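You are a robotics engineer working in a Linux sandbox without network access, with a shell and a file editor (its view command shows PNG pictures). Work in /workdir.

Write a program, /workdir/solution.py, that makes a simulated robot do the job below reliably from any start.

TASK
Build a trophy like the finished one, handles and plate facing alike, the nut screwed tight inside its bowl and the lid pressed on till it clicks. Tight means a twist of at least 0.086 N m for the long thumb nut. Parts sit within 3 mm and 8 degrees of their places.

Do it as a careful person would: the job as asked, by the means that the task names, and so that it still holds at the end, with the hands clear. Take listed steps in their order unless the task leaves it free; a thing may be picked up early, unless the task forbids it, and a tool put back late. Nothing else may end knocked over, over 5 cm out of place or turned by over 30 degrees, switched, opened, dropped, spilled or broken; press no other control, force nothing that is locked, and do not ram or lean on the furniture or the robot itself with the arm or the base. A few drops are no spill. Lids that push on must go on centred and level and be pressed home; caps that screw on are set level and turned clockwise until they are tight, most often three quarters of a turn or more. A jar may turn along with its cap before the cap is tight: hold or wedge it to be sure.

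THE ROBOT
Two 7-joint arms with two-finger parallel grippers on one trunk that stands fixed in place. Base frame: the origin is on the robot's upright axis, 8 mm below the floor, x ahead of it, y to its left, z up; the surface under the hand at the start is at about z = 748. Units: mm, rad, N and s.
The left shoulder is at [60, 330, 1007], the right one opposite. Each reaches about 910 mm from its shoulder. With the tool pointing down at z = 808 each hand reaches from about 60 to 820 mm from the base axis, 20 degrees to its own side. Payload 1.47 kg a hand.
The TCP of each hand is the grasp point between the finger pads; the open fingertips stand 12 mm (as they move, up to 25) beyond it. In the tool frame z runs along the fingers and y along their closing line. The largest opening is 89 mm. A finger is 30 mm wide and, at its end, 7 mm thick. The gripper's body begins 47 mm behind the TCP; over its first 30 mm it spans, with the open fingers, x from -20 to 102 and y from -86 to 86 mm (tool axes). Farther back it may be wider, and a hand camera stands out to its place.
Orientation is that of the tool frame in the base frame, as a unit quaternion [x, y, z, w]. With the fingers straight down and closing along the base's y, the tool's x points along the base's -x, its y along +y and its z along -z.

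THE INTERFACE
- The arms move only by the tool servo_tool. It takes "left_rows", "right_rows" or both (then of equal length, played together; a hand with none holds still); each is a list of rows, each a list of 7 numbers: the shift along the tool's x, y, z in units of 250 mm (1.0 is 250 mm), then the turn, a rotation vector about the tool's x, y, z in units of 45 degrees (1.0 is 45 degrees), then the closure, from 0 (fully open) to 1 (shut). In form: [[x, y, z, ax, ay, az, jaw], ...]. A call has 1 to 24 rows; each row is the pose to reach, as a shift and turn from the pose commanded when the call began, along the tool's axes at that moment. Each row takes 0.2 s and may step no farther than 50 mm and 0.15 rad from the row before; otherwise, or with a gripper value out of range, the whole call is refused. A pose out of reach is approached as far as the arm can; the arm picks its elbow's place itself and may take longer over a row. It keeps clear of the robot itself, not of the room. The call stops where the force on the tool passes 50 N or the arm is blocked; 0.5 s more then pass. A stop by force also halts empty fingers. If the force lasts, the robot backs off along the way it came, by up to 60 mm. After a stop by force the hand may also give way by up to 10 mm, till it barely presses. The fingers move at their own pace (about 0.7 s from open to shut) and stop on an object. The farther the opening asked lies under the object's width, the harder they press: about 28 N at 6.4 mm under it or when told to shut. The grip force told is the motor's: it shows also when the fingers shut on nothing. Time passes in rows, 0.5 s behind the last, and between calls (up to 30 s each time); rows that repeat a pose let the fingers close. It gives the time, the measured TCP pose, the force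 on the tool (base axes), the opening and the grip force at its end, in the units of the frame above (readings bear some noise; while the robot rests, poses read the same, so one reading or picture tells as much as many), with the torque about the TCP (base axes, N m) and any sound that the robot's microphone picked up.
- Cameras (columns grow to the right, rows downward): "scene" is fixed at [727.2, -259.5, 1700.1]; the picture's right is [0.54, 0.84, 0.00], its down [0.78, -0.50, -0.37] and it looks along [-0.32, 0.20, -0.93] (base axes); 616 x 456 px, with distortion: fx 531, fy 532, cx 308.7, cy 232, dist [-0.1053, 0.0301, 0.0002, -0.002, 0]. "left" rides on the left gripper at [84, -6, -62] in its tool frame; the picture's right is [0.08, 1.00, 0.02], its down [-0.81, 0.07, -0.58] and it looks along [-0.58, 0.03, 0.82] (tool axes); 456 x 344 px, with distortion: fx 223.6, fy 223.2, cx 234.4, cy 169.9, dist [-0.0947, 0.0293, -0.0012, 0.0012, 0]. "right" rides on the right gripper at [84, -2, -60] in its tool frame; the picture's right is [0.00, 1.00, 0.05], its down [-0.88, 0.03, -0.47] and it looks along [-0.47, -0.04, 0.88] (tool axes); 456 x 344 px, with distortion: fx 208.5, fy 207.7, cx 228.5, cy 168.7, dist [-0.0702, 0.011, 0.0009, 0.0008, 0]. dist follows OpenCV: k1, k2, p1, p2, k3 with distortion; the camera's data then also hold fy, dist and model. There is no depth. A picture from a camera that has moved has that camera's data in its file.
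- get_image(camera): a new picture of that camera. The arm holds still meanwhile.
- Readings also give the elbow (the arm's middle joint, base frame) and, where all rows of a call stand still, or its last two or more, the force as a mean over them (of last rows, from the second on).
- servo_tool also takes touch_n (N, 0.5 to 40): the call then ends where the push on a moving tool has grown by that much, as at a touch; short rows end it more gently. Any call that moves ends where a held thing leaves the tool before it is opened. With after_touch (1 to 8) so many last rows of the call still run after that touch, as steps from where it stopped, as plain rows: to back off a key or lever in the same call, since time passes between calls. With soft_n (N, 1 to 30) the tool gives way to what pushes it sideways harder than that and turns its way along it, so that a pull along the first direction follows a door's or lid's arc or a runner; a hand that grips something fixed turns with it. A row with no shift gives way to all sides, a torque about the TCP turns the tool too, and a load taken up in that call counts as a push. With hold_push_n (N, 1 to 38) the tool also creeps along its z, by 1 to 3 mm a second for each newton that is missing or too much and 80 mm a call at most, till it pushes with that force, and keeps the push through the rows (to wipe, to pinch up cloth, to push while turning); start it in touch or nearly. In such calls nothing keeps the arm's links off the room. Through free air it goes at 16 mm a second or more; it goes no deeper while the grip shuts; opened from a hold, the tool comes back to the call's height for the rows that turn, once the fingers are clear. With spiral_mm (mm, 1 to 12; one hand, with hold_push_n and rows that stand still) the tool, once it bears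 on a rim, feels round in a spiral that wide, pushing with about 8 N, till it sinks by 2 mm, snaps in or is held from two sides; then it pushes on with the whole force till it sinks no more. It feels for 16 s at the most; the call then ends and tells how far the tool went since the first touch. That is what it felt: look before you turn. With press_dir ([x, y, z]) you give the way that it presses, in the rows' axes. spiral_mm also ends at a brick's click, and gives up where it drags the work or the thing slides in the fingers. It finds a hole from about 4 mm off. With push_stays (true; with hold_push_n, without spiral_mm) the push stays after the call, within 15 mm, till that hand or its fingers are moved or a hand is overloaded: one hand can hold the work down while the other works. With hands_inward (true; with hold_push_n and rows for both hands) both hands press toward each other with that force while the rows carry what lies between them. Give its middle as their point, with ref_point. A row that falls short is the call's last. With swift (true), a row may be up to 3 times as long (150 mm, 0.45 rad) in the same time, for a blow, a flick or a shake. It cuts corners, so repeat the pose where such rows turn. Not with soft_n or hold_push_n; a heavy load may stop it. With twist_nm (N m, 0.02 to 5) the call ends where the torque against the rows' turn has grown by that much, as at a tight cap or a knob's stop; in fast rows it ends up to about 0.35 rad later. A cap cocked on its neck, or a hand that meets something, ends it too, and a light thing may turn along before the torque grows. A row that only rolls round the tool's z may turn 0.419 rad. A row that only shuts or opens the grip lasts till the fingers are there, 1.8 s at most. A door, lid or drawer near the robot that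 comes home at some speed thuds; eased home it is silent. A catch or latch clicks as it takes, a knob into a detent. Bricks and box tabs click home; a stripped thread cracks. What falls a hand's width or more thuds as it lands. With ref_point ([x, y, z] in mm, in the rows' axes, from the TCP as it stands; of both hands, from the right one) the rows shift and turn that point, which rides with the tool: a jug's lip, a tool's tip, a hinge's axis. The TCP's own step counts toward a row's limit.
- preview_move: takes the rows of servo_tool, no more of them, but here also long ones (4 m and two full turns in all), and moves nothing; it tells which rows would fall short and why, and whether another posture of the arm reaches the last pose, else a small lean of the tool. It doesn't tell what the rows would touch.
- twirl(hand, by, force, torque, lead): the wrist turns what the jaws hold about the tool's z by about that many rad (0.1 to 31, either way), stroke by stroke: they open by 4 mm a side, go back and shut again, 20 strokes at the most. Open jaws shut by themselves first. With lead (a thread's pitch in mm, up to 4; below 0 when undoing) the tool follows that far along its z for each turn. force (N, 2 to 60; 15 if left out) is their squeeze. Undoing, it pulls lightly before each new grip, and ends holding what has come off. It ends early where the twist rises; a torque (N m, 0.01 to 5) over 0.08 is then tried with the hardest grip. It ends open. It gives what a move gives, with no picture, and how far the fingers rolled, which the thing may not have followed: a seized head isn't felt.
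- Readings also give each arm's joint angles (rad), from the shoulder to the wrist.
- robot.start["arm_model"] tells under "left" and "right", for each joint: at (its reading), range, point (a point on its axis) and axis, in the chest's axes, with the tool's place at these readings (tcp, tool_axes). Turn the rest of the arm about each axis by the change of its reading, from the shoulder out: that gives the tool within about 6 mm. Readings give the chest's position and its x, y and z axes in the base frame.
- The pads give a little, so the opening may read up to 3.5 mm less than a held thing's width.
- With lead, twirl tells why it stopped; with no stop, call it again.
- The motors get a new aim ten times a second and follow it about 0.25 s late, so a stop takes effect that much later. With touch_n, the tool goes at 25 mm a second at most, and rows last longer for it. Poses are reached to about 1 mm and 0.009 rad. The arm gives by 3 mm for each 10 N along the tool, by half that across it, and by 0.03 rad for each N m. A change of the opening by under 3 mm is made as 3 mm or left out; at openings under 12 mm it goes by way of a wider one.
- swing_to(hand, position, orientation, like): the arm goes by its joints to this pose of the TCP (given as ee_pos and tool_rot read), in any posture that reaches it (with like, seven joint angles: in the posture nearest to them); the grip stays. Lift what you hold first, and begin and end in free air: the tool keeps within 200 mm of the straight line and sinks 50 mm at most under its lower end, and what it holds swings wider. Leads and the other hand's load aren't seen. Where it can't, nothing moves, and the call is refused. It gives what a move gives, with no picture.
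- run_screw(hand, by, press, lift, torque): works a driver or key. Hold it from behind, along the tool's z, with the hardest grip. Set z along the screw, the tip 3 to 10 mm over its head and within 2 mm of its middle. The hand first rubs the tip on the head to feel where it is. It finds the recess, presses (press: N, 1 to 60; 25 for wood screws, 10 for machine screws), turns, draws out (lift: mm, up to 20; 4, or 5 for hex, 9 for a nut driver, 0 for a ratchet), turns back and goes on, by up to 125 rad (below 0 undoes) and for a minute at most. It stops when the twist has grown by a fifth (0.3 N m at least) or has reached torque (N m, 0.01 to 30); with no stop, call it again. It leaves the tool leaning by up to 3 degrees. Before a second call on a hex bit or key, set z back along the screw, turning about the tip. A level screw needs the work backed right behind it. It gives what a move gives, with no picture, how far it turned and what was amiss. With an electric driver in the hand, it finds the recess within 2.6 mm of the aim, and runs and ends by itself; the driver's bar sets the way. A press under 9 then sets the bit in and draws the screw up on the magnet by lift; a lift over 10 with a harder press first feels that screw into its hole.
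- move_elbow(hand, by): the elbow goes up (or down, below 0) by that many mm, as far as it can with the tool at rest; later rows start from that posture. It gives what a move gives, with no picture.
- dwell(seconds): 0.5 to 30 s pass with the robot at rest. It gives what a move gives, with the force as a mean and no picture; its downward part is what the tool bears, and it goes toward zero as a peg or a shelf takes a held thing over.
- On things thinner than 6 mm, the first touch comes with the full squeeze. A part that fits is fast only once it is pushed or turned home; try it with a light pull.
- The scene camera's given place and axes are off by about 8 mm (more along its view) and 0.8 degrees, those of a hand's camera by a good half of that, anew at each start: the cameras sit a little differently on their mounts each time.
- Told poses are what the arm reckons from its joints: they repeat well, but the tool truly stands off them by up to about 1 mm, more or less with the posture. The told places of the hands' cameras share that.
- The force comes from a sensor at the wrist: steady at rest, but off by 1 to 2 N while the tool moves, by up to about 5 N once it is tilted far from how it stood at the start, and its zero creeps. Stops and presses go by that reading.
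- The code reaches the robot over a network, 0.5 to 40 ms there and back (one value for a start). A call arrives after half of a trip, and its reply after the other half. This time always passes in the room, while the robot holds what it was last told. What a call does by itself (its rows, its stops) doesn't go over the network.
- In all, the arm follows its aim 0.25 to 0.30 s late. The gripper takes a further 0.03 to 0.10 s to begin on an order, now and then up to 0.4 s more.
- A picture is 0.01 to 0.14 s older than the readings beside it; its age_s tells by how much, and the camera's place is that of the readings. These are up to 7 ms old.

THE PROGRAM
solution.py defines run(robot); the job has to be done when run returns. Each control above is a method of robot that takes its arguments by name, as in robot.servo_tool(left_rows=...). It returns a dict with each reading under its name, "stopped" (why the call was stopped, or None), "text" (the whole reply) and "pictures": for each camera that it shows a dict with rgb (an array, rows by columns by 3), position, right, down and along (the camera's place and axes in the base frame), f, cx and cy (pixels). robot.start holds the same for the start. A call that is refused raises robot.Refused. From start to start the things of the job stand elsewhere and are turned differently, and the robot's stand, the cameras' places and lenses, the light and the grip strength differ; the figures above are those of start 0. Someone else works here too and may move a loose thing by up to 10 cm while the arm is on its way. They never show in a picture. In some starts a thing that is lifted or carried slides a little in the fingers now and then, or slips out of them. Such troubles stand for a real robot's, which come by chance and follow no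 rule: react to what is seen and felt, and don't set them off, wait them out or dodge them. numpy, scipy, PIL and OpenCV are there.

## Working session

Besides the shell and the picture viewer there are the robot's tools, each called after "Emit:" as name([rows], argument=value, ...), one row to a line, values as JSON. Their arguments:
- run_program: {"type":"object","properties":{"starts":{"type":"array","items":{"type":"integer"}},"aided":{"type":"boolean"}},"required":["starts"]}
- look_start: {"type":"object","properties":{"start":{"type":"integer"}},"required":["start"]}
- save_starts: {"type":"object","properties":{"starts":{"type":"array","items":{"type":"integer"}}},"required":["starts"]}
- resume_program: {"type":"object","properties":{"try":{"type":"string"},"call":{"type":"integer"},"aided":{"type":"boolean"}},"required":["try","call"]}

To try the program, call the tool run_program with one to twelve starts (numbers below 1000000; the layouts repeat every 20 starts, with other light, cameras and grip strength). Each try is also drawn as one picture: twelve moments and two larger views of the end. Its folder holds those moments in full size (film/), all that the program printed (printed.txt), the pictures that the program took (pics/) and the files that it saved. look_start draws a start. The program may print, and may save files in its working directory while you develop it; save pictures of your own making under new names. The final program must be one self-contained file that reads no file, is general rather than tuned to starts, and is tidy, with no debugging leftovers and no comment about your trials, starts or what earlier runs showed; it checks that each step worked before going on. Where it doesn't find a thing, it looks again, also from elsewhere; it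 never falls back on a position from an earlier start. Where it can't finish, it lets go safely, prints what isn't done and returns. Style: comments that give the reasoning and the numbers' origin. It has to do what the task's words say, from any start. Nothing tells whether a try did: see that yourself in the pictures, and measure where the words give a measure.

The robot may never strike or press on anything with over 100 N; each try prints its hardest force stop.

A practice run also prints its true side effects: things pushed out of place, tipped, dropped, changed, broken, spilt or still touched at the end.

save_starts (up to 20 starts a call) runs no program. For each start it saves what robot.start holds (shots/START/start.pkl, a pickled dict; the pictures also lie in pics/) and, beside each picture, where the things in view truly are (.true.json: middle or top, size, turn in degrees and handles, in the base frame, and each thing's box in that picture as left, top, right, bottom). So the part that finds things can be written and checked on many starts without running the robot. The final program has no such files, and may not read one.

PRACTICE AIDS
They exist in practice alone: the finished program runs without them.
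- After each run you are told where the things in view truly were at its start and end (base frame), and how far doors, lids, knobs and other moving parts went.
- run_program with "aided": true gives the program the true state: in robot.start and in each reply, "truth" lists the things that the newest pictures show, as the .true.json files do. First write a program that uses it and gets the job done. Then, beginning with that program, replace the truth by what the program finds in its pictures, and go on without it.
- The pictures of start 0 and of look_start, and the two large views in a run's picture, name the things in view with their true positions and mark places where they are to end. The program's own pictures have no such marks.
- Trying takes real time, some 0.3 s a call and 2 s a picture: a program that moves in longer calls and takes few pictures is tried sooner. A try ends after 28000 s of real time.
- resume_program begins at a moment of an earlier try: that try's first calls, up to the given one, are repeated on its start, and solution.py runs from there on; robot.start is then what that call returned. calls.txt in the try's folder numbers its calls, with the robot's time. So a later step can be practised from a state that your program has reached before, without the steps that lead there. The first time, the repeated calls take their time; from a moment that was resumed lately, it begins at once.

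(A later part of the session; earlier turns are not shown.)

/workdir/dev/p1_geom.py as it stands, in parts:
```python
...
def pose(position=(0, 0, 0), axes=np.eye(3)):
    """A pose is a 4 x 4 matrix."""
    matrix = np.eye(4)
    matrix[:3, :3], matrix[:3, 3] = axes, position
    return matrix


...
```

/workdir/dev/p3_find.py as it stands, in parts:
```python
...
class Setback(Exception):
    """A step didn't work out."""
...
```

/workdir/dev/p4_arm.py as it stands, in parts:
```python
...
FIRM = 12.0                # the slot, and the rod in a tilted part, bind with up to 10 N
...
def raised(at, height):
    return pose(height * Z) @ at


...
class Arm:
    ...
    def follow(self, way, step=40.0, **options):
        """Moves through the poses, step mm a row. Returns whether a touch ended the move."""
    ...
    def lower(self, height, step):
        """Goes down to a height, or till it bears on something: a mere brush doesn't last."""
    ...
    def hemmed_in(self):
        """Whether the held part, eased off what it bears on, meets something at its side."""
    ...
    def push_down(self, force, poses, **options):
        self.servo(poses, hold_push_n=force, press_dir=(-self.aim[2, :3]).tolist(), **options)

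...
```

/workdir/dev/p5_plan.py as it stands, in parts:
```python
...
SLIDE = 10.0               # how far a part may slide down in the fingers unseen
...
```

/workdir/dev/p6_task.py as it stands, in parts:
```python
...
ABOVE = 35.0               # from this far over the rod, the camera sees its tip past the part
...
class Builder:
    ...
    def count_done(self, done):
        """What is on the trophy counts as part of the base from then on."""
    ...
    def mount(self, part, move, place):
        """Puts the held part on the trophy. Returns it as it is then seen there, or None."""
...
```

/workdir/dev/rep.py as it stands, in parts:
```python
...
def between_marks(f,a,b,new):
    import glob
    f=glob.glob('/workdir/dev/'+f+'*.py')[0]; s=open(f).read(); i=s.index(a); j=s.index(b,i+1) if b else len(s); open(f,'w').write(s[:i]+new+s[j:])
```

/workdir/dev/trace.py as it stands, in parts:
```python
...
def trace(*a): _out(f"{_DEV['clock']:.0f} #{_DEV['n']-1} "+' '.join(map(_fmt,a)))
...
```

```bash
cd /workdir; cat dev/p3_find.py; for r in runs/03[23]_*; do echo -n "$(basename $r): "; grep -E "confirm <nut" $r/trace.txt | sed 's/.*confirm//' | tr -s ' ' | tr '\n' ' '; echo; done
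```

```text
# --------------------------------------------------------------------- the bench

NOMINAL_TABLE = 745.0      # the robot stands up to about 15 mm higher or lower than this
SEEN = 0.4                 # real things get a support of 0.45 to 0.9, look-alikes up to 0.4
DISTINCT = ["bowl", "lid", "plinth", "column", "collar", "stem", "plate", "nut"]
SHARP = ["bowl", "plinth", "column", "collar"]     # their edges are fit to calibrate by


class Setback(Exception):
    """A step didn't work out."""


def grid(step, height):
    """Points all over the part of the table that the arms can reach."""
    return np.stack(np.broadcast_arrays(np.arange(200, 850, step)[:, None],
                                        np.arange(-750, 750, step), height), -1).astype(float)


def aim_camera(view):
    """Corrects a camera's told place roughly, by where it sees its own open fingers."""
    steps = np.arange(-16.0, 17)
    shifts = box(steps, steps, 2 * steps)          # the error is largest along the view
    matched, shown = view.scan(OpenFingers, view.tool, shifts @ view.camera[:3, :3].T, view.framed)[:, 0]
    view.arm.mount = view.arm.mount @ pose(-shifts[(matched / (shown + 100)).argmax()])


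def calibrate(fingers, views, things):
    """Fits both cameras' mounts, the things' places and their common height all at once:
    the fingers fix where a camera sits, and views from all sides fix where it looks.
    Returns by how much the things, and so the table, rose."""
    arms = [view.arm for view in fingers]
    give = np.array(([5] * 3 + [0.006] * 3) * 2 + [10] + [10, 10, 0.2] * len(things))
    total = np.zeros(len(give))
    for reach in (6, 4, 3, 2, 2):
        normal, pull = np.diag(give ** -2), -total * give ** -2
        sights = [(view, None) for view in fingers] + [
            (view, k) for k, thing in enumerate(things) for view in seeing(views, thing.middle, 12)]
        for view, k in sights:
            columns = [6 * arms.index(view.arm) + axis for axis in range(6)]
            if k is None:
                points, gain, offsets, _ = evidence(view, OpenFingers, view.tool, reach, (), view.framed)
                terms, weight = -twist_terms(points, gain, view.camera), 10
            else:
                points, gain, offsets, _ = evidence(view, things[k].shape, things[k].pose, reach)
                own = twist_terms(points, gain, pose(things[k].middle))[:, (2, 0, 1, 5)]
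                terms, weight = np.hstack([-twist_terms(points, gain, view.camera), own]), 1
                columns += [12, 13 + 3 * k, 14 + 3 * k, 15 + 3 * k]
            normal[np.ix_(columns, columns)] += weight * terms.T @ terms
            pull[columns] += weight * terms.T @ offsets
        step = np.linalg.solve(normal, pull)
        total += step
        for arm, change in zip(arms, step[:12].reshape(2, 6)):
            arm.mount = nudged(arm.mount, arm.mount, change)
        for thing, (x, y, yaw) in zip(things, step[13:].reshape(-1, 3)):
            thing.pose = nudged(thing.pose, pose(thing.middle), (x, y, step[12], 0, 0, yaw))
    return total[12]


def bore(views, at):
    """How much the foot of a nut that lies at this pose varies from left to right: over 0.13
    for the dark bore, under 0.08 for the closed end. It is where the nut's gleam stops."""
    view = min(views, key=lambda view: view.camera[:3, 3] @ at[:3, 2])
    rows = moved(at, box((0,), np.arange(-4.0, 5), np.arange(-5, 5, 0.25))).reshape(9, -1, 3)
    gleam = lightness(view, rows + 8 * Z).mean(0)
    foot = rows[:, gaussian_filter1d(gleam, 5, order=1, mode="nearest").argmax()]
    return lightness(view, foot + np.arange(-2, 4.1, 0.5)[:, None, None] * Z).std(1).max()


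def lettering(views, at):
    """How well the front of a plate at this pose shows a short line over a long one: about
    0.75 if it does, 0.35 upside down, and 0.2 for the smooth back. Unseen, it gets 0.55."""
    x, z = np.meshgrid(np.arange(-25, 25.1, 0.5), np.arange(4, 30.1, 0.5))
    inked = (abs(x) < 12) & (abs(z - 21) < 3) | (abs(x) < 19) & (abs(z - 12.5) < 3)
    faces = [lightness(view, moved(at, np.dstack([x, 0 * x - 1.5, z])))
             for view in views if moved(inv(at), view.camera[:3, 3])[1] < -20]
    pattern, *faces = (cv2.GaussianBlur(image, (0, 0), 2) - cv2.GaussianBlur(image, (0, 0), 12)
                       for image in np.float32([~inked] + faces))     # without grain and shading
    return max((cv2.matchTemplate(face, pattern[6:-6, 6:-6], cv2.TM_CCOEFF_NORMED).max()
                for face in faces), default=0.55)


class Bench:
    """The table and the things on it, as the pictures show them."""

    def __init__(self, fingers, views):
        self.table, self.trays, self.parts, self.base = NOMINAL_TABLE, [], [], None
        for view in fingers:
            aim_camera(view)
            spots = grid(12, self.table)[20:45].reshape(-1, 3)       # mostly bare wood
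            view.arm.wood = view.arm.wood + typical(np.vstack([
                colours(other, spots) for other in views if other.arm is view.arm]))
        self.find_trays(views, np.arange(-21.0, 22, 3))
        self.table = np.mean([tray.pose[2, 3] for tray in self.trays])
        self.table += calibrate(fingers, views, self.settle(self.trays))
        models = search("finished trophy", views, grid(3, self.table).reshape(-1, 3), [pose()])
        self.keep_out = [Thing("keep-out", it.pose) for it in models[:1] if it.support > 0.35]
        self.take_stock(views, [name for name, _ in PLACES])
        sharp = [part for part in self.parts if part.name in SHARP]
        self.table += calibrate(fingers, views, [self.base] + sharp)
        for thing in self.settle(self.trays + self.parts):
            fit(thing, seeing(views, thing.middle, 8))

    def others(self, without=None):
        return [thing for thing in self.trays + self.keep_out + [self.base] + self.parts
                if thing is not without]

    def named(self, name):
        return [part for part in self.parts if part.name == name]

    def forget(self, name):
        """Without the base, nothing else is trusted either."""
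        self.parts = [part for part in self.parts if name not in (part.name, "base")]

    def find_trays(self, views, heights):
        """The reddest and the bluest patch give the trays, and their rims the exact places."""
        spots, steps = grid(4, self.table), np.arange(-21.0, 22, 3)
        mosaic = np.nan_to_num(typical([colours(view, spots) for view in views]))
        trays = []
        for name, hue in (("red tray", (1, -1, 0)), ("blue tray", (-1, 0, 1))):
            tint = mosaic @ hue - cv2.blur(mosaic @ hue, (30, 30)).max() / 2
            patches = cv2.connectedComponents(np.uint8(tint > 0))[1]
            patch = spots[patches == np.bincount(patches.ravel(), tint.ravel()).argmax()]
            middle = (*cv2.minAreaRect(np.float32(patch[:, :2]))[0], self.table)
            trays += search(name, views, middle + box(steps, steps, heights),
                            resting_poses(name), give=UPRIGHT if heights.any() else RESTING)[:1]
        if all(tray.support < SEEN for tray in trays):
            raise Setback("the trays can't be found")
        self.trays, red = trays, trays[0]
        red.pose = max(red.pose, red.pose @ turn(np.pi * Z), key=lambda at: fit(
            Thing("holder", at @ pose(HOLDER)), seeing(views, red.middle, 8), SEATED).support)

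    def floor(self, points):
        """The points, moved up or down onto the table, a tray's floor or the base."""
        points = points * (X + Y) + self.table * Z
        levels = [(tray, (103, 83), TRAY_FLOOR) for tray in self.trays]
        if self.base:
            levels.append((self.base, (45, 55), BASE_TOP))
        for thing, half_size, height in levels:
            inside = (abs(moved(inv(thing.pose), points))[..., :2] < half_size).all(-1)
            points[inside, 2] = self.table + height
        return points

    def settle(self, things):
        for thing in things:
            if thing in self.trays:
                thing.pose[2, 3] = self.table
            else:
                thing.pose[2, 3] += self.floor(thing.middle)[2] - thing.corners[:, 2].min()
        return things

    def take_stock(self, views, names, fell_at=None):
        """Finds the base and the named parts, of which the first is likeliest to have fallen."""
        spots = self.floor(grid(3, self.table).reshape(-1, 3))
        spots = spots[np.min([norm(spots - tray.middle, axis=1) for tray in self.trays], 0) < 350]
        for thing in self.keep_out:
            spots = spots[thing.distance(spots + Z) > 0]
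        if not self.base or fit(self.base, seeing(views, self.base.middle, 8)).support < SEEN:
            found = search("base", views, spots * (X + Y) + self.table * Z, resting_poses("base"),
                           self.trays + self.keep_out, shape=self.base and self.base.shape)
            trace("stock base", *found[:2])
            if not found or found[0].support < 0.35:
                raise Setback("the base can't be found")
            self.base = self.base or found[0]
            self.base.pose = found[0].pose
        self.parts, self.felt = [], []             # felt: where fingers met something unseen
        for name in sorted(names, key=DISTINCT.index):
            find = functools.partial(self.find_part, name, views, self.floor(spots))
            self.parts += (name != names[0] and find(None)) or find(fell_at)

    def find_part(self, name, views, spots, fell_at):
        """A list of the one best match or of none."""
        others, rests = self.others(), resting_poses(name, fell_at is not None or name == "nut")
        found = search(name, views, spots, rests, others)
        if fell_at is not None:                    # there it may be half hidden, or propped up
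            near = spots[norm((spots - fell_at)[:, :2], axis=1) < 80]
            propped = [part for rise in (5, 13)    # leaning on a peg or a rim, or on top of it
                       for part in search(name, views, near + rise * Z, rests, others, PROPPED)]
            for part in propped:
                part.support -= 0.1                # what its freedom alone gains
            found += search(name, views, near, rests, others) + propped
        trace("stock", name, *sorted(found, key=lambda part: -part.support)[:2])
        found = [part for part in found if part.support > SEEN
                 and all(other.distance(part.middle[None]) > 0 for other in others)]
        if not found:
            return []
        part = max(found, key=lambda part: part.support)
        if part.upright:                           # the search makes little of handles and star
            part = fit_turned(name, part.pose, seeing(views, part.middle, 8), RESTING, others)
        return [part]

    def map_surface(self, views):
        """Edges that no known thing explains are clutter; smooth wood is room to put things."""
        spots = self.floor(grid(2.5, self.table))
        samples = []
        for view in views:
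            pixels = view.project(spots + 5 * Z)
            rough = lookup(norm(np.dstack(view.slopes), axis=2), pixels)
            seen = lookup(view.uncovered(self.others()), pixels)
            samples.append(np.where(seen[..., None], np.dstack([rough, colours(view, spots)]), np.nan))
        rough, red, green, blue = np.nan_to_num(typical(samples), nan=-9).transpose(2, 0, 1)
        cluttered = cv2.medianBlur(np.uint8(rough > 0.06), 3) > 0
        self.clutter = spots[cluttered] + 14 * Z              # as high as the trays' pegs
        bare = (rough < 0.05) & (abs(green) < 0.35) & (abs(red - blue) < 0.2)
        room = 2.5 * cv2.distanceTransform(cv2.medianBlur(np.uint8(bare), 5), cv2.DIST_L2, 5)
        self.bare = np.dstack([spots, room])[::4, ::4].reshape(-1, 4)

    def obstacles(self, without=None):
        return np.vstack([moved(thing.pose, thing.shape.skin) for thing in self.others(without)]
                         + self.felt)


032_start120:  <nut 0.44 [552. 209.1 751.2] y-42 t90 E[ 1. 1.1 -0.8] t90> 0.48  <nut 0.44 [552.3 208.5 751.2] y-41 t90 E[ 1.3 0.5 -0.8] t90> 0.43  <nut 0.33 [553.7 208.9 751.2] y-40 t90 E[ 2.7 0.9 -0.8] t90> 0.38 
032_start121:  <nut 0.42 [ 471.8 -395.1 744.7] y-7 t90 E[-0.2 1.9 -0.3] t90> 0.42  <nut 0.43 [ 472.6 -394.7 744.8] y-7 t90 E[ 0.6 2.3 -0.2] t90> 0.53  <nut 0.37 [ 472.8 -394.6 744.8] y-7 t90 E[ 0.8 2.4 -0.2] t90> 0.40 
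032_start122:  <nut 0.58 [378.3 194.4 742.5] y54 t90 E[ 0.3 -0.6 -0.5] t90> 0.64  <nut 0.66 [378.5 194.7 742.5] y55 t90 E[ 0.5 -0.3 -0.5] t90> 0.69  <nut 0.54 [378.5 194.5 742.5] y56 t90 E[ 0.5 -0.5 -0.5] t90> 0.55 
032_start123:  <nut 0.47 [ 522.2 -388.5 754.2] y-12 t90 E[ 0.2 1.5 -0.8] t90> 0.55  <nut 0.64 [ 521.9 -388.3 754.2] y-192 t90 E[-0.1 1.7 -0.8] t90> 0.70  <nut 0.58 [ 522.4 -388.3 754.2] y-192 t90 E[ 0.4 1.7 -0.8] t90> 0.64 
032_start124:  <nut 0.58 [ 438.4 -281.1 743.4] y-169 t90 E[-0.6 1.9 0.4] t90> 0.65  <nut 0.51 [ 438.7 -280.9 743.4] y12 t90 E[-0.3 2.1 0.4] t90> 0.58  <nut 0.46 [ 438.7 -281.5 743.4] y10 t90 E[-0.3 1.5 0.4] t90> 0.50 
032_start126:  <nut 0.67 [ 458.1 -393.9 765. ] y0 t0 E[ 0.1 -0.9 1. ] t0> 0.65  <nut 0.73 [ 458.5 -393.4 765. ] y0 t0 E[ 0.5 -0.4 1. ] t0> 0.70 
032_start130:  <nut 0.42 [ 595.9 -416.2 757.5] y-3 t90 E[ 0.9 -0.2 0.5] t90> 0.44  <nut 0.46 [ 596. -415. 757.5] y-177 t90 E[1. 1. 0.5] t90> 0.50  <nut 0.46 [ 596.1 -417.4 757.5] y-186 t90 E[ 1.1 -1.4 0.5] t90> 0.57 
032_start132:  <nut 0.63 [ 537. -112.6 750.7] y31 t90 E[-0. -0.6 -0.3] t90> 0.68  <nut 0.71 [ 537.5 -112.8 750.7] y32 t90 E[ 0.5 -0.8 -0.3] t90> 0.74  <nut 0.48 [ 537.3 -112.8 750.7] y33 t90 E[ 0.3 -0.8 -0.3] t90> 0.53 
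032_start134:  <nut 0.75 [429.9 189.5 754.6] y-0 t0 E[-0.1 -0.5 -0.4] t0> 0.73  <nut 0.80 [429.6 189.7 754.6] y-0 t0 E[-0.4 -0.3 -0.4] t0> 0.77 
032_start135:  <nut 0.41 [ 614. -248.8 739.5] y-189 t90 E[-0. 2.2 0.5] t90> 0.44  <nut 0.67 [ 614.2 -248. 739.5] y-193 t90 E[0.2 3. 0.5] t90> 0.73  <nut 0.46 [ 614.7 -248. 739.5] y-192 t90 E[0.7 3. 0.5] t90> 0.51 
032_start136:  <nut 0.44 [ 572.1 -264.3 750.7] y-79 t90 E[-0.9 -0.3 -0.3] t90> 0.51  <nut 0.59 [ 571.1 -263.8 750.7] y-77 t90 E[-1.9 0.2 -0.3] t90> 0.68  <nut 0.53 [ 571.2 -263.4 750.7] y-76 t90 E[-1.8 0.6 -0.3] t90> 0.57 
032_start138:  <nut 0.49 [ 568.4 -476.5 754.3] y-239 t90 E[2.4 0.5 0.3] t90> 0.53  <nut 0.58 [ 568.7 -476.7 754.3] y-239 t90 E[2.7 0.3 0.3] t90> 0.61  <nut 0.47 [ 568.4 -477.5 754.3] y-238 t90 E[ 2.4 -0.5 0.3] t90> 0.53 
033_start134:  <nut 0.76 [430. 189.7 754.8] y-0 t0 E[ 0. -0.3 -0.2] t0> 0.73  <nut 0.80 [429.6 189.6 754.8] y-0 t0 E[-0.4 -0.4 -0.2] t0> 0.77 
033_start140:  <nut 0.50 [551.4 209. 745.6] y-42 t90 E[ 0.4 1. -0.4] t90> 0.52  <nut 0.50 [551.7 208.8 745.6] y-39 t90 E[ 0.7 0.8 -0.4] t90> 0.52  <nut 0.45 [552.1 209.2 745.6] y-42 t90 E[ 1.1 1.2 -0.4] t90> 0.43 
033_start145:  <nut 0.32 [ 437.3 -275.9 739. ] y-11 t90 E[ 1.3 3.1 -0. ] t90> 0.36  <nut 0.37 [ 438.4 -275.7 739. ] y-188 t90 E[ 2.4 3.3 -0. ] t90> 0.35  <nut 0.21 [ 438.3 -277.1 739. ] y-192 t90 E[ 2.3 1.9 -0. ] t90> 0.24  <nut 0.29 [ 435.9 -272.3 739. ] y2 t90 E[-0.1 6.7 -0. ] t90> 0.44  <nut 0.28 [ 436.4 -272.6 739. ] y-178 t90 E[ 0.4 6.4 -0. ] t90> 0.55  <nut 0.32 [ 435.4 -273.3 739. ] y-178 t90 E[-0.6 5.7 -0. ] t90> 0.48 
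033_start147:  <nut 0.58 [556.2 302.4 761.9] y-111 t90 E[-0.8 0.4 -0.1] t90> 0.62  <nut 0.55 [556.5 302.2 761.9] y71 t90 E[-0.5 0.2 -0.1] t90> 0.56  <nut 0.45 [555.5 302.1 761.9] y67 t90 E[-1.5 0.1 -0.1] t90> 0.50 
033_start148:  <nut 0.53 [ 428. -371.1 751. ] y-178 t90 E[ 1. 1.9 -0. ] t90> 0.56  <nut 0.69 [ 428. -371.3 751. ] y-175 t90 E[ 1. 1.7 -0. ] t90> 0.71  <nut 0.59 [ 428.4 -370.3 751. ] y-180 t90 E[ 1.4 2.7 -0. ] t90> 0.66 
033_start149:  <nut 0.43 [ 478. -377.6 743.3] y-241 t90 E[-1. -0.6 -0.7] t90> 0.49  <nut 0.43 [ 478.3 -377.4 743.3] y-241 t90 E[-0.7 -0.4 -0.7] t90> 0.45  <nut 0.37 [ 477.7 -377.2 743.3] y-244 t90 E[-1.3 -0.2 -0.7] t90> 0.41 
033_start151:  <nut 0.44 [ 601.5 -499.5 744.1] y-248 t90 E[0.5 0.5 0.1] t90> 0.48  <nut 0.48 [ 601.5 -500.9 744.1] y-249 t90 E[ 0.5 -0.9 0.1] t90> 0.48  <nut 0.49 [ 602.6 -500.7 744.1] y-246 t90 E[ 1.6 -0.7 0.1] t90> 0.53 
033_start153:  <nut 0.42 [ 610. -333.3 744.8] y22 t90 E[ 0. 0.7 -1.2] t90> 0.42  <nut 0.54 [ 610.4 -331.9 744.8] y20 t90 E[ 0.4 2.1 -1.2] t90> 0.51  <nut 0.64 [ 610.6 -332.6 744.8] y22 t90 E[ 0.6 1.4 -1.2] t90> 0.58  <nut 0.46 [440.9 -10. 744.8] y-199 t90 E[ 0.9 2. -1.2] t90> 0.51  <nut 0.54 [440.4 -9.7 744.8] y-198 t90 E[ 0.4 2.3 -1.2] t90> 0.60  <nut 0.41 [440.9 -10. 744.8] y-197 t90 E[ 0.9 2. -1.2] t90> 0.46 
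033_start154:  <nut 0.78 [429.2 190. 766.9] y-0 t0 E[-0.8 0. -1.1] t0> 0.76  <nut 0.74 [428.7 190.2 766.9] y-0 t0 E[-1.3 0.2 -1.1] t0> 0.71 
033_start157:  <nut 0.48 [ 424.2 -347.3 754.8] y-32 t90 E[-0.8 -0.3 -0.2] t90> 0.56  <nut 0.57 [ 424.8 -347.3 754.8] y-211 t90 E[-0.2 -0.3 -0.2] t90> 0.64  <nut 0.41 [ 424. -346.9 754.8] y-214 t90 E[-1. 0.1 -0.2] t90> 0.41 
033_start159:  <nut 0.53 [563.9 445.6 759.9] y-22 t90 E[-1.1 -0.4 -1.1] t90> 0.57  <nut 0.68 [563.8 446.2 759.9] y-19 t90 E[-1.2 0.2 -1.1] t90> 0.73  <nut 0.66 [564.2 444.6 759.9] y-21 t90 E[-0.8 -1.4 -1.1] t90> 0.75  <nut 0.54 [479.9 30. 755.9] y-154 t90 E[-0.1 1. -0.1] t90> 0.61  <nut 0.56 [480.5 30.5 755.9] y-154 t90 E[ 0.5 1.5 -0.1] t90> 0.60  <nut 0.37 [480.5 30.6 755.9] y-152 t90 E[ 0.5 1.6 -0.1] t90> 0.48 
```

```bash
cd /workdir; grep -n "SLIDE" dev/p*.py; cat dev/rep.py; ls dev/f_*.py; cat dev/build.sh dev/final.sh; for r in runs/03[0-3]_*; do grep -hE "CAUGHT|spiral|sideways" -A1 $r/trace.txt | tr -s ' ' | sed "s/^/$(basename $r) /" | cut -c1-120; done | grep -v -- "--$" | tail -70
```

```text
dev/p5_plan.py:12:SLIDE = 10.0               # how far a part may slide down in the fingers unseen
dev/p5_plan.py:236:               and Thing(part.name, at @ inv(move.hold)).distance(points).min() > 10 + SLIDE
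dev/p6_task.py:137:        for slide in np.arange(-0.7 * SLIDE, 1.5 * SLIDE):
dev/p6_task.py:234:            arm.follow([raised(seat, entry + SLIDE)], 10)
dev/p6_task.py:247:            if high < SLIDE and (part.name != "plate" or abs(across) < 3.5):
dev/p6_task.py:263:            if touch > seat_height + SLIDE or (entry < SLIDE and not arm.hemmed_in()):
def rep(f,a,b):
    import glob
    f=glob.glob('/workdir/dev/'+f+'*.py')[0]; s=open(f).read(); assert s.count(a)==1,(s.count(a),a); open(f,'w').write(s.replace(a,b))
def between_marks(f,a,b,new):
    import glob
    f=glob.glob('/workdir/dev/'+f+'*.py')[0]; s=open(f).read(); i=s.index(a); j=s.index(b,i+1) if b else len(s); open(f,'w').write(s[:i]+new+s[j:])
dev/f_dropall.py
dev/f_droponce.py
dev/f_plateonly.py
dev/f_slide.py
#!/bin/sh
cd /workdir; cat dev/p[0-9]_*.py dev/trace.py > solution.py; python3 -c "import ast;ast.parse(open('solution.py').read())"
#!/bin/sh
cd /workdir; cat dev/p[0-9]_*.py | grep -vE '^\s*trace(_call)?\(' > solution.py; python3 -c "import ast;ast.parse(open('solution.py').read())"; grep -n trace solution.py; wc -l solution.py
032_start120  . 483.2 l [620.2 -71.8 929.4] e[0.2 0.2 0.1] r1 F[-0.3 1. 0. ] w15.6 q[-0. 0.9 0.4 1.4 1.4 1.3 -2.3] 
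032_start120 486 #49 sideways False [-4.4 0.4 0.6] [-0.3 1.5 0.7]
032_start120  . 486.8 l [619.4 -72.6 929.7] e[-0.6 -0.6 0.4] r1 F[-0.2 1.2 0.1] w15.6 q[-0. 0.9 0.4 1.4 1.4 1.3 -2.3] 
032_start120  . 504.8 l [623.6 -66.1 923.1] e[ 3.6 5.9 -6.2] r61 F[-4.4 1.4 6.3] w15.6 q[-0.1 0.9 0.5 1.5 1.4 1.2 -2.3] 
032_start120 505 #49 spiral [ 3.6 5.9 -0.2]
032_start120  . 505.9 l [623.1 -66.1 922.9] e[-0.5 0. 8.7] r3 F[-0.4 1.6 0.9] w15.6 q[-0.1 0.9 0.5 1.5 1.4 1.2 -2.4] ['t
032_start122 123 #16 CAUGHT 12.81
032_start122  . 125.8 l [461.2 22.3 801.6] e[ -0.1 0.9 -12.4] r8 F[-0.2 0.6 0.5] w62.0 q[ 0.1 0.4 0.5 2.1 -0.3 0.7 -1. ]
032_start122 126 #16 spiral [-0.1 0.9 0.4]
032_start122  . 126.8 l [461.3 22.2 801.6] e[ 0.1 -0.1 5.5] r0 F[-0.1 0.2 0.2] w62.0 q[ 0.1 0.4 0.5 2.1 -0.3 0.7 -1. ] [
032_start123 325 #36 CAUGHT 48.02
032_start123  . 332.4 l [475.7 -21.8 883.3] e[ 0.3 0.6 -44.7] r7 F[0.3 0.2 1. ] w20.6 q[ 1.5 0.6 -0.8 1.7 0.1 1.1 1.9] [
032_start123 332 #36 spiral [0.3 0.6 3.3]
032_start123  . 333.4 l [475.7 -21.8 883.3] e[0. 0. 8.3] r0 F[0.5 0. 0.6] w20.6 q[ 1.5 0.6 -0.8 1.7 0.1 1.1 1.9] ['touch
032_start124 257 #34 CAUGHT 113.75
032_start124  . 261.8 r [435.4 61. 908.6] e[ 1.7 -0.7 -13.2] r21 F[ 0. -0.4 -0.1] w53.9 q[ 0.3 0.4 0.4 1.7 0.4 1.2 -2. ]
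032_start124 262 #34 spiral [ 1.7 -0.7 100.5]
032_start124  . 262.8 r [435.4 61. 908.5] e[ 0. -0. 59.7] r0 F[-0.2 -0.2 -0.2] w53.9 q[ 0.3 0.4 0.4 1.7 0.4 1.2 -2. ] ['
032_start130 207 #24 CAUGHT 102.84
032_start130  . 215.9 l [461.8 -61. 848. ] e[ 0. 0.5 -77.1] r5 F[ 0.8 0.1 -0.4] w40.7 q[ 1.2 0.5 -0.2 1.7 -0.6 1.1 2.1] 
032_start130 216 #24 spiral [ 0. 0.5 25.7]
032_start130  . 218.7 l [461.6 -61. 822.4] e[-0.2 0. 5.1] r2 F[0.8 0.1 0.5] w40.3 q[ 1.1 0.6 -0.2 1.7 -0.6 1. 2.1] ['tou
032_start130 298 #32 CAUGHT 53.20
032_start130  . 306.6 l [459. -59.4 871.7] e[ -1.2 1.2 -53. ] r3 F[0. 0.5 0.9] w39.9 q[ 0.4 0.6 0.4 1.6 0.1 1.2 -2.2] ['
032_start130 307 #32 spiral [-1.2 1.2 0.2]
032_start130  . 307.6 l [459.2 -59.6 871.7] e[ 0.2 -0.2 5.2] r0 F[0.1 0.3 0.6] w39.9 q[ 0.4 0.6 0.4 1.6 0.1 1.2 -2.2] ['
032_start130 443 #46 CAUGHT 5.50
032_start130  . 444.1 r [461.6 -38.8 934.4] e[ 0.1 -0.2 -0.1] r2 F[-1.3 -0.4 -0.3] w15.5 q[ 0.9 1.1 0.2 1. -1.1 2.4 -0.8
032_start130 446 #46 sideways True [ 1.7 -0.2 0.2] [-1.6 -0.2 -0.4]
032_start130  . 446.5 r [461.4 -38.5 934.9] e[-0.1 0.1 0.4] r2 F[-1.5 -0.2 -0.7] w15.5 q[ 0.9 1.1 0.2 1. -1.1 2.4 -0.8] 
032_start132 117 #16 CAUGHT 12.96
032_start132  . 120.5 r [522.7 153.9 807.8] e[ 1.6 -0.5 -12.9] r3 F[ 0.5 -0.6 0.4] w2.3 q[ 1.3 0.7 -0.5 1.9 0.4 0. 0.1] 
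032_start132 120 #16 spiral [ 1.6 -0.5 0.1]
032_start132  . 121.6 r [522.6 153.8 807.8] e[-0.1 -0.1 5.1] r3 F[ 0.1 -0.6 0.7] w2.3 q[ 1.3 0.7 -0.5 1.9 0.4 0. 0.1] ['
032_start134 399 #44 CAUGHT 4.76
032_start134  . 399.7 r [512.4 6.9 931.5] e[-0.1 0.2 -0.4] r3 F[ 0.1 0.2 -0.1] w15.6 q[ 0.9 0.4 -0.3 1.7 0.1 1.1 2.1] 
032_start134 402 #44 sideways False [-4.6 0. -0.2] [-0.1 0.2 -0.1]
032_start134  . 403.0 r [512.5 7. 931.8] e[ 0. 0.3 -0.1] r2 F[-0.2 0.1 -0.1] w15.6 q[ 0.9 0.4 -0.3 1.7 0.1 1.1 2.1] 
032_start134  . 420.3 r [518. 1.2 926.1] e[ 5.5 -5.5 -5.8] r18 F[-5.5 -0.5 5.3] w15.6 q[ 0.8 0.4 -0.3 1.7 0.1 1.1 2.1] [
032_start134 420 #44 spiral [ 5.5 -5.5 0.5]
032_start134  . 421.3 r [517.5 0.9 925.8] e[-0.5 -0.3 5.2] r3 F[-3.7 -0.3 1.4] w15.6 q[ 0.8 0.4 -0.3 1.7 0.1 1.1 2.1] ['
032_start135 118 #16 CAUGHT 14.10
032_start135  . 125.0 l [593.3 157.5 802.2] e[ -1.2 -1.6 -14. ] r18 F[0.3 0.3 0.4] w61.9 q[ 0.6 0.5 -0.3 1.9 0.2 0.8 1. 
032_start135 125 #16 spiral [-1.2 -1.6 0.1]
032_start135  . 126.0 l [593.3 157.6 802.2] e[0. 0.1 5.1] r0 F[0.2 0.3 0.2] w61.9 q[ 0.6 0.5 -0.3 1.9 0.2 0.8 1. ] ['tou
032_start138 193 #25 CAUGHT 116.75
032_start138  . 205.8 l [ 692.8 -113.5 842.1] e[ 0.1 0.5 -79.5] r5 F[-0.3 -0.1 -0.5] w54.0 q[ 0.5 0.9 0.1 1.3 0.5 0.4 -0
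032_start138 206 #25 spiral [ 0.1 0.5 37.3]
032_start138  . 209.5 l [ 693.2 -113.3 805.3] e[0.4 0.2 5.5] r3 F[-0.6 -0.2 0.1] w54.0 q[ 0.5 1. 0.1 1.3 0.5 0.4 -0.9] [
033_start140 170 #20 CAUGHT 101.03 71.13
033_start140  . 175.0 r [615.4 -90.1 804.2] e[-0.1 -0.1 -0.4] r1 F[-0.7 0.3 -0.5] w54.1 q[ 0.4 0.5 0. 2. -1.3 0.3 1.7] [
033_start140 328 #34 CAUGHT 53.85 53.75
033_start140  . 328.8 r [618.2 -91.1 902.8] e[-0.2 0.2 4.7] r0 F[-1.9 0.1 0.3] w40.1 q[ 0.8 0.6 -0.5 1.5 0.3 1.1 2. ] ['
033_start140  . 335.6 r [617.8 -91. 849.7] e[ -0.6 0.3 -53.1] r3 F[-0.8 0.3 0.7] w40.1 q[ 0.8 0.6 -0.5 1.6 0.3 1. 1.9] [
033_start140 336 #34 spiral [-0.6, 0.0, -53.2]
033_start140 ch
033_start147 661 #54 CAUGHT 3.95 3.75
033_start147  . 662.6 r [570.2 26.8 967.2] e[-0.2 -0.1 5.1] r4 F[ 0.3 -0.4 1.1] w8.0 q[ 0.5 0.5 0.1 1.3 -0.1 1.3 0.5] ['
033_start147 665 #54 sideways True [-0.1 -0.7 -0.3] [ 1. 0.5 -0.1]
033_start147  . 665.9 r [570.3 26.2 968.4] e[-0.1 -0.7 -0.3] r4 F[ 0.7 0.4 -0.3] w8.0 q[ 0.5 0.5 0.1 1.3 -0.1 1.3 0.5] 
033_start148 119 #16 CAUGHT 12.53 0.33
033_start148  . 120.3 r [560.9 -89.4 806.7] e[0.3 0.8 2.1] r2 F[-0.2 0. 0.1] w62.0 q[ 0.5 0.5 -0.1 1.9 0.1 0.8 -0.8] ['t
033_start148 432 #46 CAUGHT 3.65 -0.95
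033_start148  . 433.4 r [ 539.4 -123.7 917.9] e[-0.1 -0.3 4. ] r4 F[-0.8 3.2 0.3] w16.0 q[ 0.7 1.1 0.1 1. -1.2 2.3 -0.8]
033_start153 118 #16 CAUGHT 15.20 1.90
033_start153  . 119.5 l [649.8 -19. 807.4] e[-0.1 -0.1 6.9] r3 F[ 0.3 -0.4 0.6] w62.0 q[ 0.5 0.9 0. 1.1 -0. 1.1 0.3] ['t
033_start159 120 #16 CAUGHT 14.96 2.46
033_start159  . 120.9 l [662.8 134. 822.9] e[ 0. -0.1 9.4] r2 F[0.1 0. 0.2] w62.1 q[ 0. 0.7 0.4 1.4 -0.3 1. -0.2] ['touc
033_start159 482 #50 CAUGHT 7.62 1.72
033_start159  . 482.7 l [606. 153.3 928.6] e[0. 0.1 6.7] r4 F[-0.6 1.1 0.3] w15.7 q[ 0.8 0.7 -0. 1.8 -1.5 1.6 -0.7] ['to
```

```bash
cd /workdir; cat > /tmp/e.py <<'EOF'
import sys; sys.path.insert(0,'/workdir/dev')
from rep import *
between_marks('p6','''            bears = arm.lower(lowest - 5, 3)
''','''    def mount(self''','''            home = self.coax(arm, lowest, seat[2, 3] + SLIDE, shallow=entry < SLIDE)
            trace("seated", (arm.tool - seat)[:3, 3], home)
            if arm.width < 1:
                raise Setback(f"the {part.name} slipped out")
            if arm.aim[2, 3] < lowest - 4.9 and self.done > 1:
                self.count_done(self.done - 1)
                raise Setback(f"nothing bears the {part.name}")
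            # The plate can also go down outside its posts, 6 mm across from the slot.
            across = (arm.aim - seat)[:3, 3] @ base.pose[:3, 1]
            if home and (part.name != "plate" or abs(across) < 3.5):
                return
            arm.follow([raised(arm.aim, planned[2, 3] + entry + ABOVE - arm.aim[2, 3])], 5)
        raise Setback(f"the {part.name} doesn't go down to its place")

    @staticmethod
    def coax(arm, lowest, highest, shallow):
        """Lowers a part past what it catches on. Returns whether it is home, which is between
        two heights of the hand. A spiral comes last: it drags the trophy once the part is in."""
        while arm.lower(lowest - 5, 3) and (touch := arm.aim[2, 3]) > lowest + 2.5:
            arm.push_down(FIRM, [arm.aim] * 6)
            trace("CAUGHT", touch - lowest, arm.aim[2, 3] - lowest)
            if arm.aim[2, 3] > touch - 1.5 and arm.lower(touch - 5, 1.5):
                # A shallow fit can't be told by its height, but by its hold from the side.
                if touch < highest and (not shallow or arm.hemmed_in()):
                    break
                arm.push_down(5, [arm.aim] * 3, spiral_mm=4)
                trace("spiral", arm.reading["text"].split("first touch:")[-1][:22].strip())
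                if arm.aim[2, 3] > touch - 2:
                    return False
        return True

''')
EOF
python3 /tmp/e.py; sh dev/build.sh; grep -n "def thread" -A52 dev/p6_task.py; cat dev/mkresume.py; grep -n "" runs/033_start145/calls.txt | awk '$0 ~ / 6[012][0-9]\./' | cut -c1-120 | head -40; head -3 runs/033_start145/calls.txt
```

```text
220:    def thread(self, part, move, place):
221-        """Carries the held part over its place, feels it onto the rod or into the slot,
222-        and lowers it until it bears."""
223-        arm, base = move.arm, self.bench.base
224-        entry = entry_height(part.name) - place[2, 3]
225-        planned = base.pose @ place @ move.twin @ move.hold
226-        arm.follow(carrying_way(self.bench, part, move, raised(planned, entry + ABOVE)), 30)
227-        self.arrived = True
228-        for _ in range(3):
229-            view = arm.view()
230-            hold = self.hold_of(part, move, view)
231-            self.find_base(view, part)
232-            seat = base.pose @ place @ move.twin @ hold
233-            lowest = min(seat[2, 3], planned[2, 3])
234-            arm.follow([raised(seat, entry + SLIDE)], 10)
235-            arm.lower(lowest + entry - 5, 1.5)                 # slowly where it may strike
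236-            home = self.coax(arm, lowest, seat[2, 3] + SLIDE, shallow=entry < SLIDE)
237-            trace("seated", (arm.tool - seat)[:3, 3], home)
238-            if arm.width < 1:
239-                raise Setback(f"the {part.name} slipped out")
240-            if arm.aim[2, 3] < lowest - 4.9 and self.done > 1:
241-                self.count_done(self.done - 1)
242-                raise Setback(f"nothing bears the {part.name}")
243-            # The plate can also go down outside its posts, 6 mm across from the slot.
244-            across = (arm.aim - seat)[:3, 3] @ base.pose[:3, 1]
245-            if home and (part.name != "plate" or abs(across) < 3.5):
246-                return
247-            arm.follow([raised(arm.aim, planned[2, 3] + entry + ABOVE - arm.aim[2, 3])], 5)
248-        raise Setback(f"the {part.name} doesn't go down to its place")
249-
250-    @staticmethod
251-    def coax(arm, lowest, highest, shallow):
252-        """Lowers a part past what it catches on. Returns whether it is home, which is between
253-        two heights of the hand. A spiral comes last: it drags the trophy once the part is in."""
254-        while arm.lower(lowest - 5, 3) and (touch := arm.aim[2, 3]) > lowest + 2.5:
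255-            arm.push_down(FIRM, [arm.aim] * 6)
256-            trace("CAUGHT", touch - lowest, arm.aim[2, 3] - lowest)
257-            if arm.aim[2, 3] > touch - 1.5 and arm.lower(touch - 5, 1.5):
258-                # A shallow fit can't be told by its height, but by its hold from the side.
259-                if touch < highest and (not shallow or arm.hemmed_in()):
260-                    break
261-                arm.push_down(5, [arm.aim] * 3, spiral_mm=4)
262-                trace("spiral", arm.reading["text"].split("first touch:")[-1][:22].strip())
263-                if arm.aim[2, 3] > touch - 2:
264-                    return False
265-        return True
266-
267-    def mount(self, part, move, place):
268-        """Puts the held part on the trophy. Returns it as it is then seen there, or None."""
269-        arm = move.arm
270-        self.thread(part, move, place)
271-        from_above = arm.aim[2, 2] < -0.8
272-        if part.name == "lid" and from_above:
"mkresume.py START [done]: appends a shim so that a dev build can be resumed"
import pickle,sys,json
m=pickle.load(open(f'/workdir/shots/{int(sys.argv[1])%20}/start.pkl','rb'))['arm_model']
print(f'''
def _run(robot):
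    robot.start.setdefault('arm_model',{json.loads(json.dumps(m,default=lambda a:a.tolist()))!r})
    robot.start['pictures']={{h:robot.get_image(camera=h)['pictures'][h] for h in ('left','right')}}
    B=Builder(robot); B.survey(); B.count_done({sys.argv[2] if len(sys.argv)>2 else 0}); d=B.done
    T=[t for s in _DEV['shots'] for t in s['truth'] if NAMES.get(t['name'])==PLACES[d][0]]; B.last_held=pose(T[0]['centre']); B.bench.forget(PLACES[d][0])
    for _ in range(7):
        try: B.advance()
        except Setback as e:
            trace('SETBACK',e); print(e); B.free_hands()
        if B.done>d: print('DONE'); break
''')
288:288 600.8 s servo_tool
289:289 600.8 s get_image
290:290 603.0 s servo_tool
291:291 607.2 s servo_tool
292:292 607.2 s get_image
293:293 608.2 s servo_tool
294:294 609.5 s servo_tool
295:295 610.9 s servo_tool
296:296 615.6 s servo_tool
297:297 620.0 s servo_tool
298:298 620.0 s get_image
299:299 621.3 s servo_tool
300:300 624.1 s servo_tool
301:301 625.2 s servo_tool
302:302 626.2 s servo_tool
303:303 627.1 s servo_tool
304:304 628.3 s servo_tool
305:305 629.4 s servo_tool
1 0.8 s servo_tool
2 4.1 s swing_to
3 7.0 s swing_to
```

```bash
cd /workdir; cat > /tmp/e.py <<'EOF'
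import sys; sys.path.insert(0,'/workdir/dev')
from rep import *
between_marks('p6','''        while arm.lower(lowest - 5, 3) and''','''    def mount(self''','''        for _ in range(8):
            if not arm.lower(lowest - 5, 3) or (touch := arm.aim[2, 3]) < lowest + 2.5:
                return True
            arm.push_down(FIRM, [arm.aim] * 6)
            trace("CAUGHT", touch - lowest, arm.aim[2, 3] - lowest)
            if arm.aim[2, 3] > touch - 1.5 and arm.lower(touch - 5, 1.5):
                # A shallow fit can't be told by its height, but by its hold from the side.
                if touch < highest and (not shallow or arm.hemmed_in()):
                    return True
                arm.push_down(5, [arm.aim] * 3, spiral_mm=4)
                trace("spiral", arm.reading["text"].split("first touch:")[-1][:22].strip())
                if arm.aim[2, 3] > touch - 2:
                    break
        return False

''')
EOF
python3 /tmp/e.py; sh dev/build.sh
```

```text
(no output)
```

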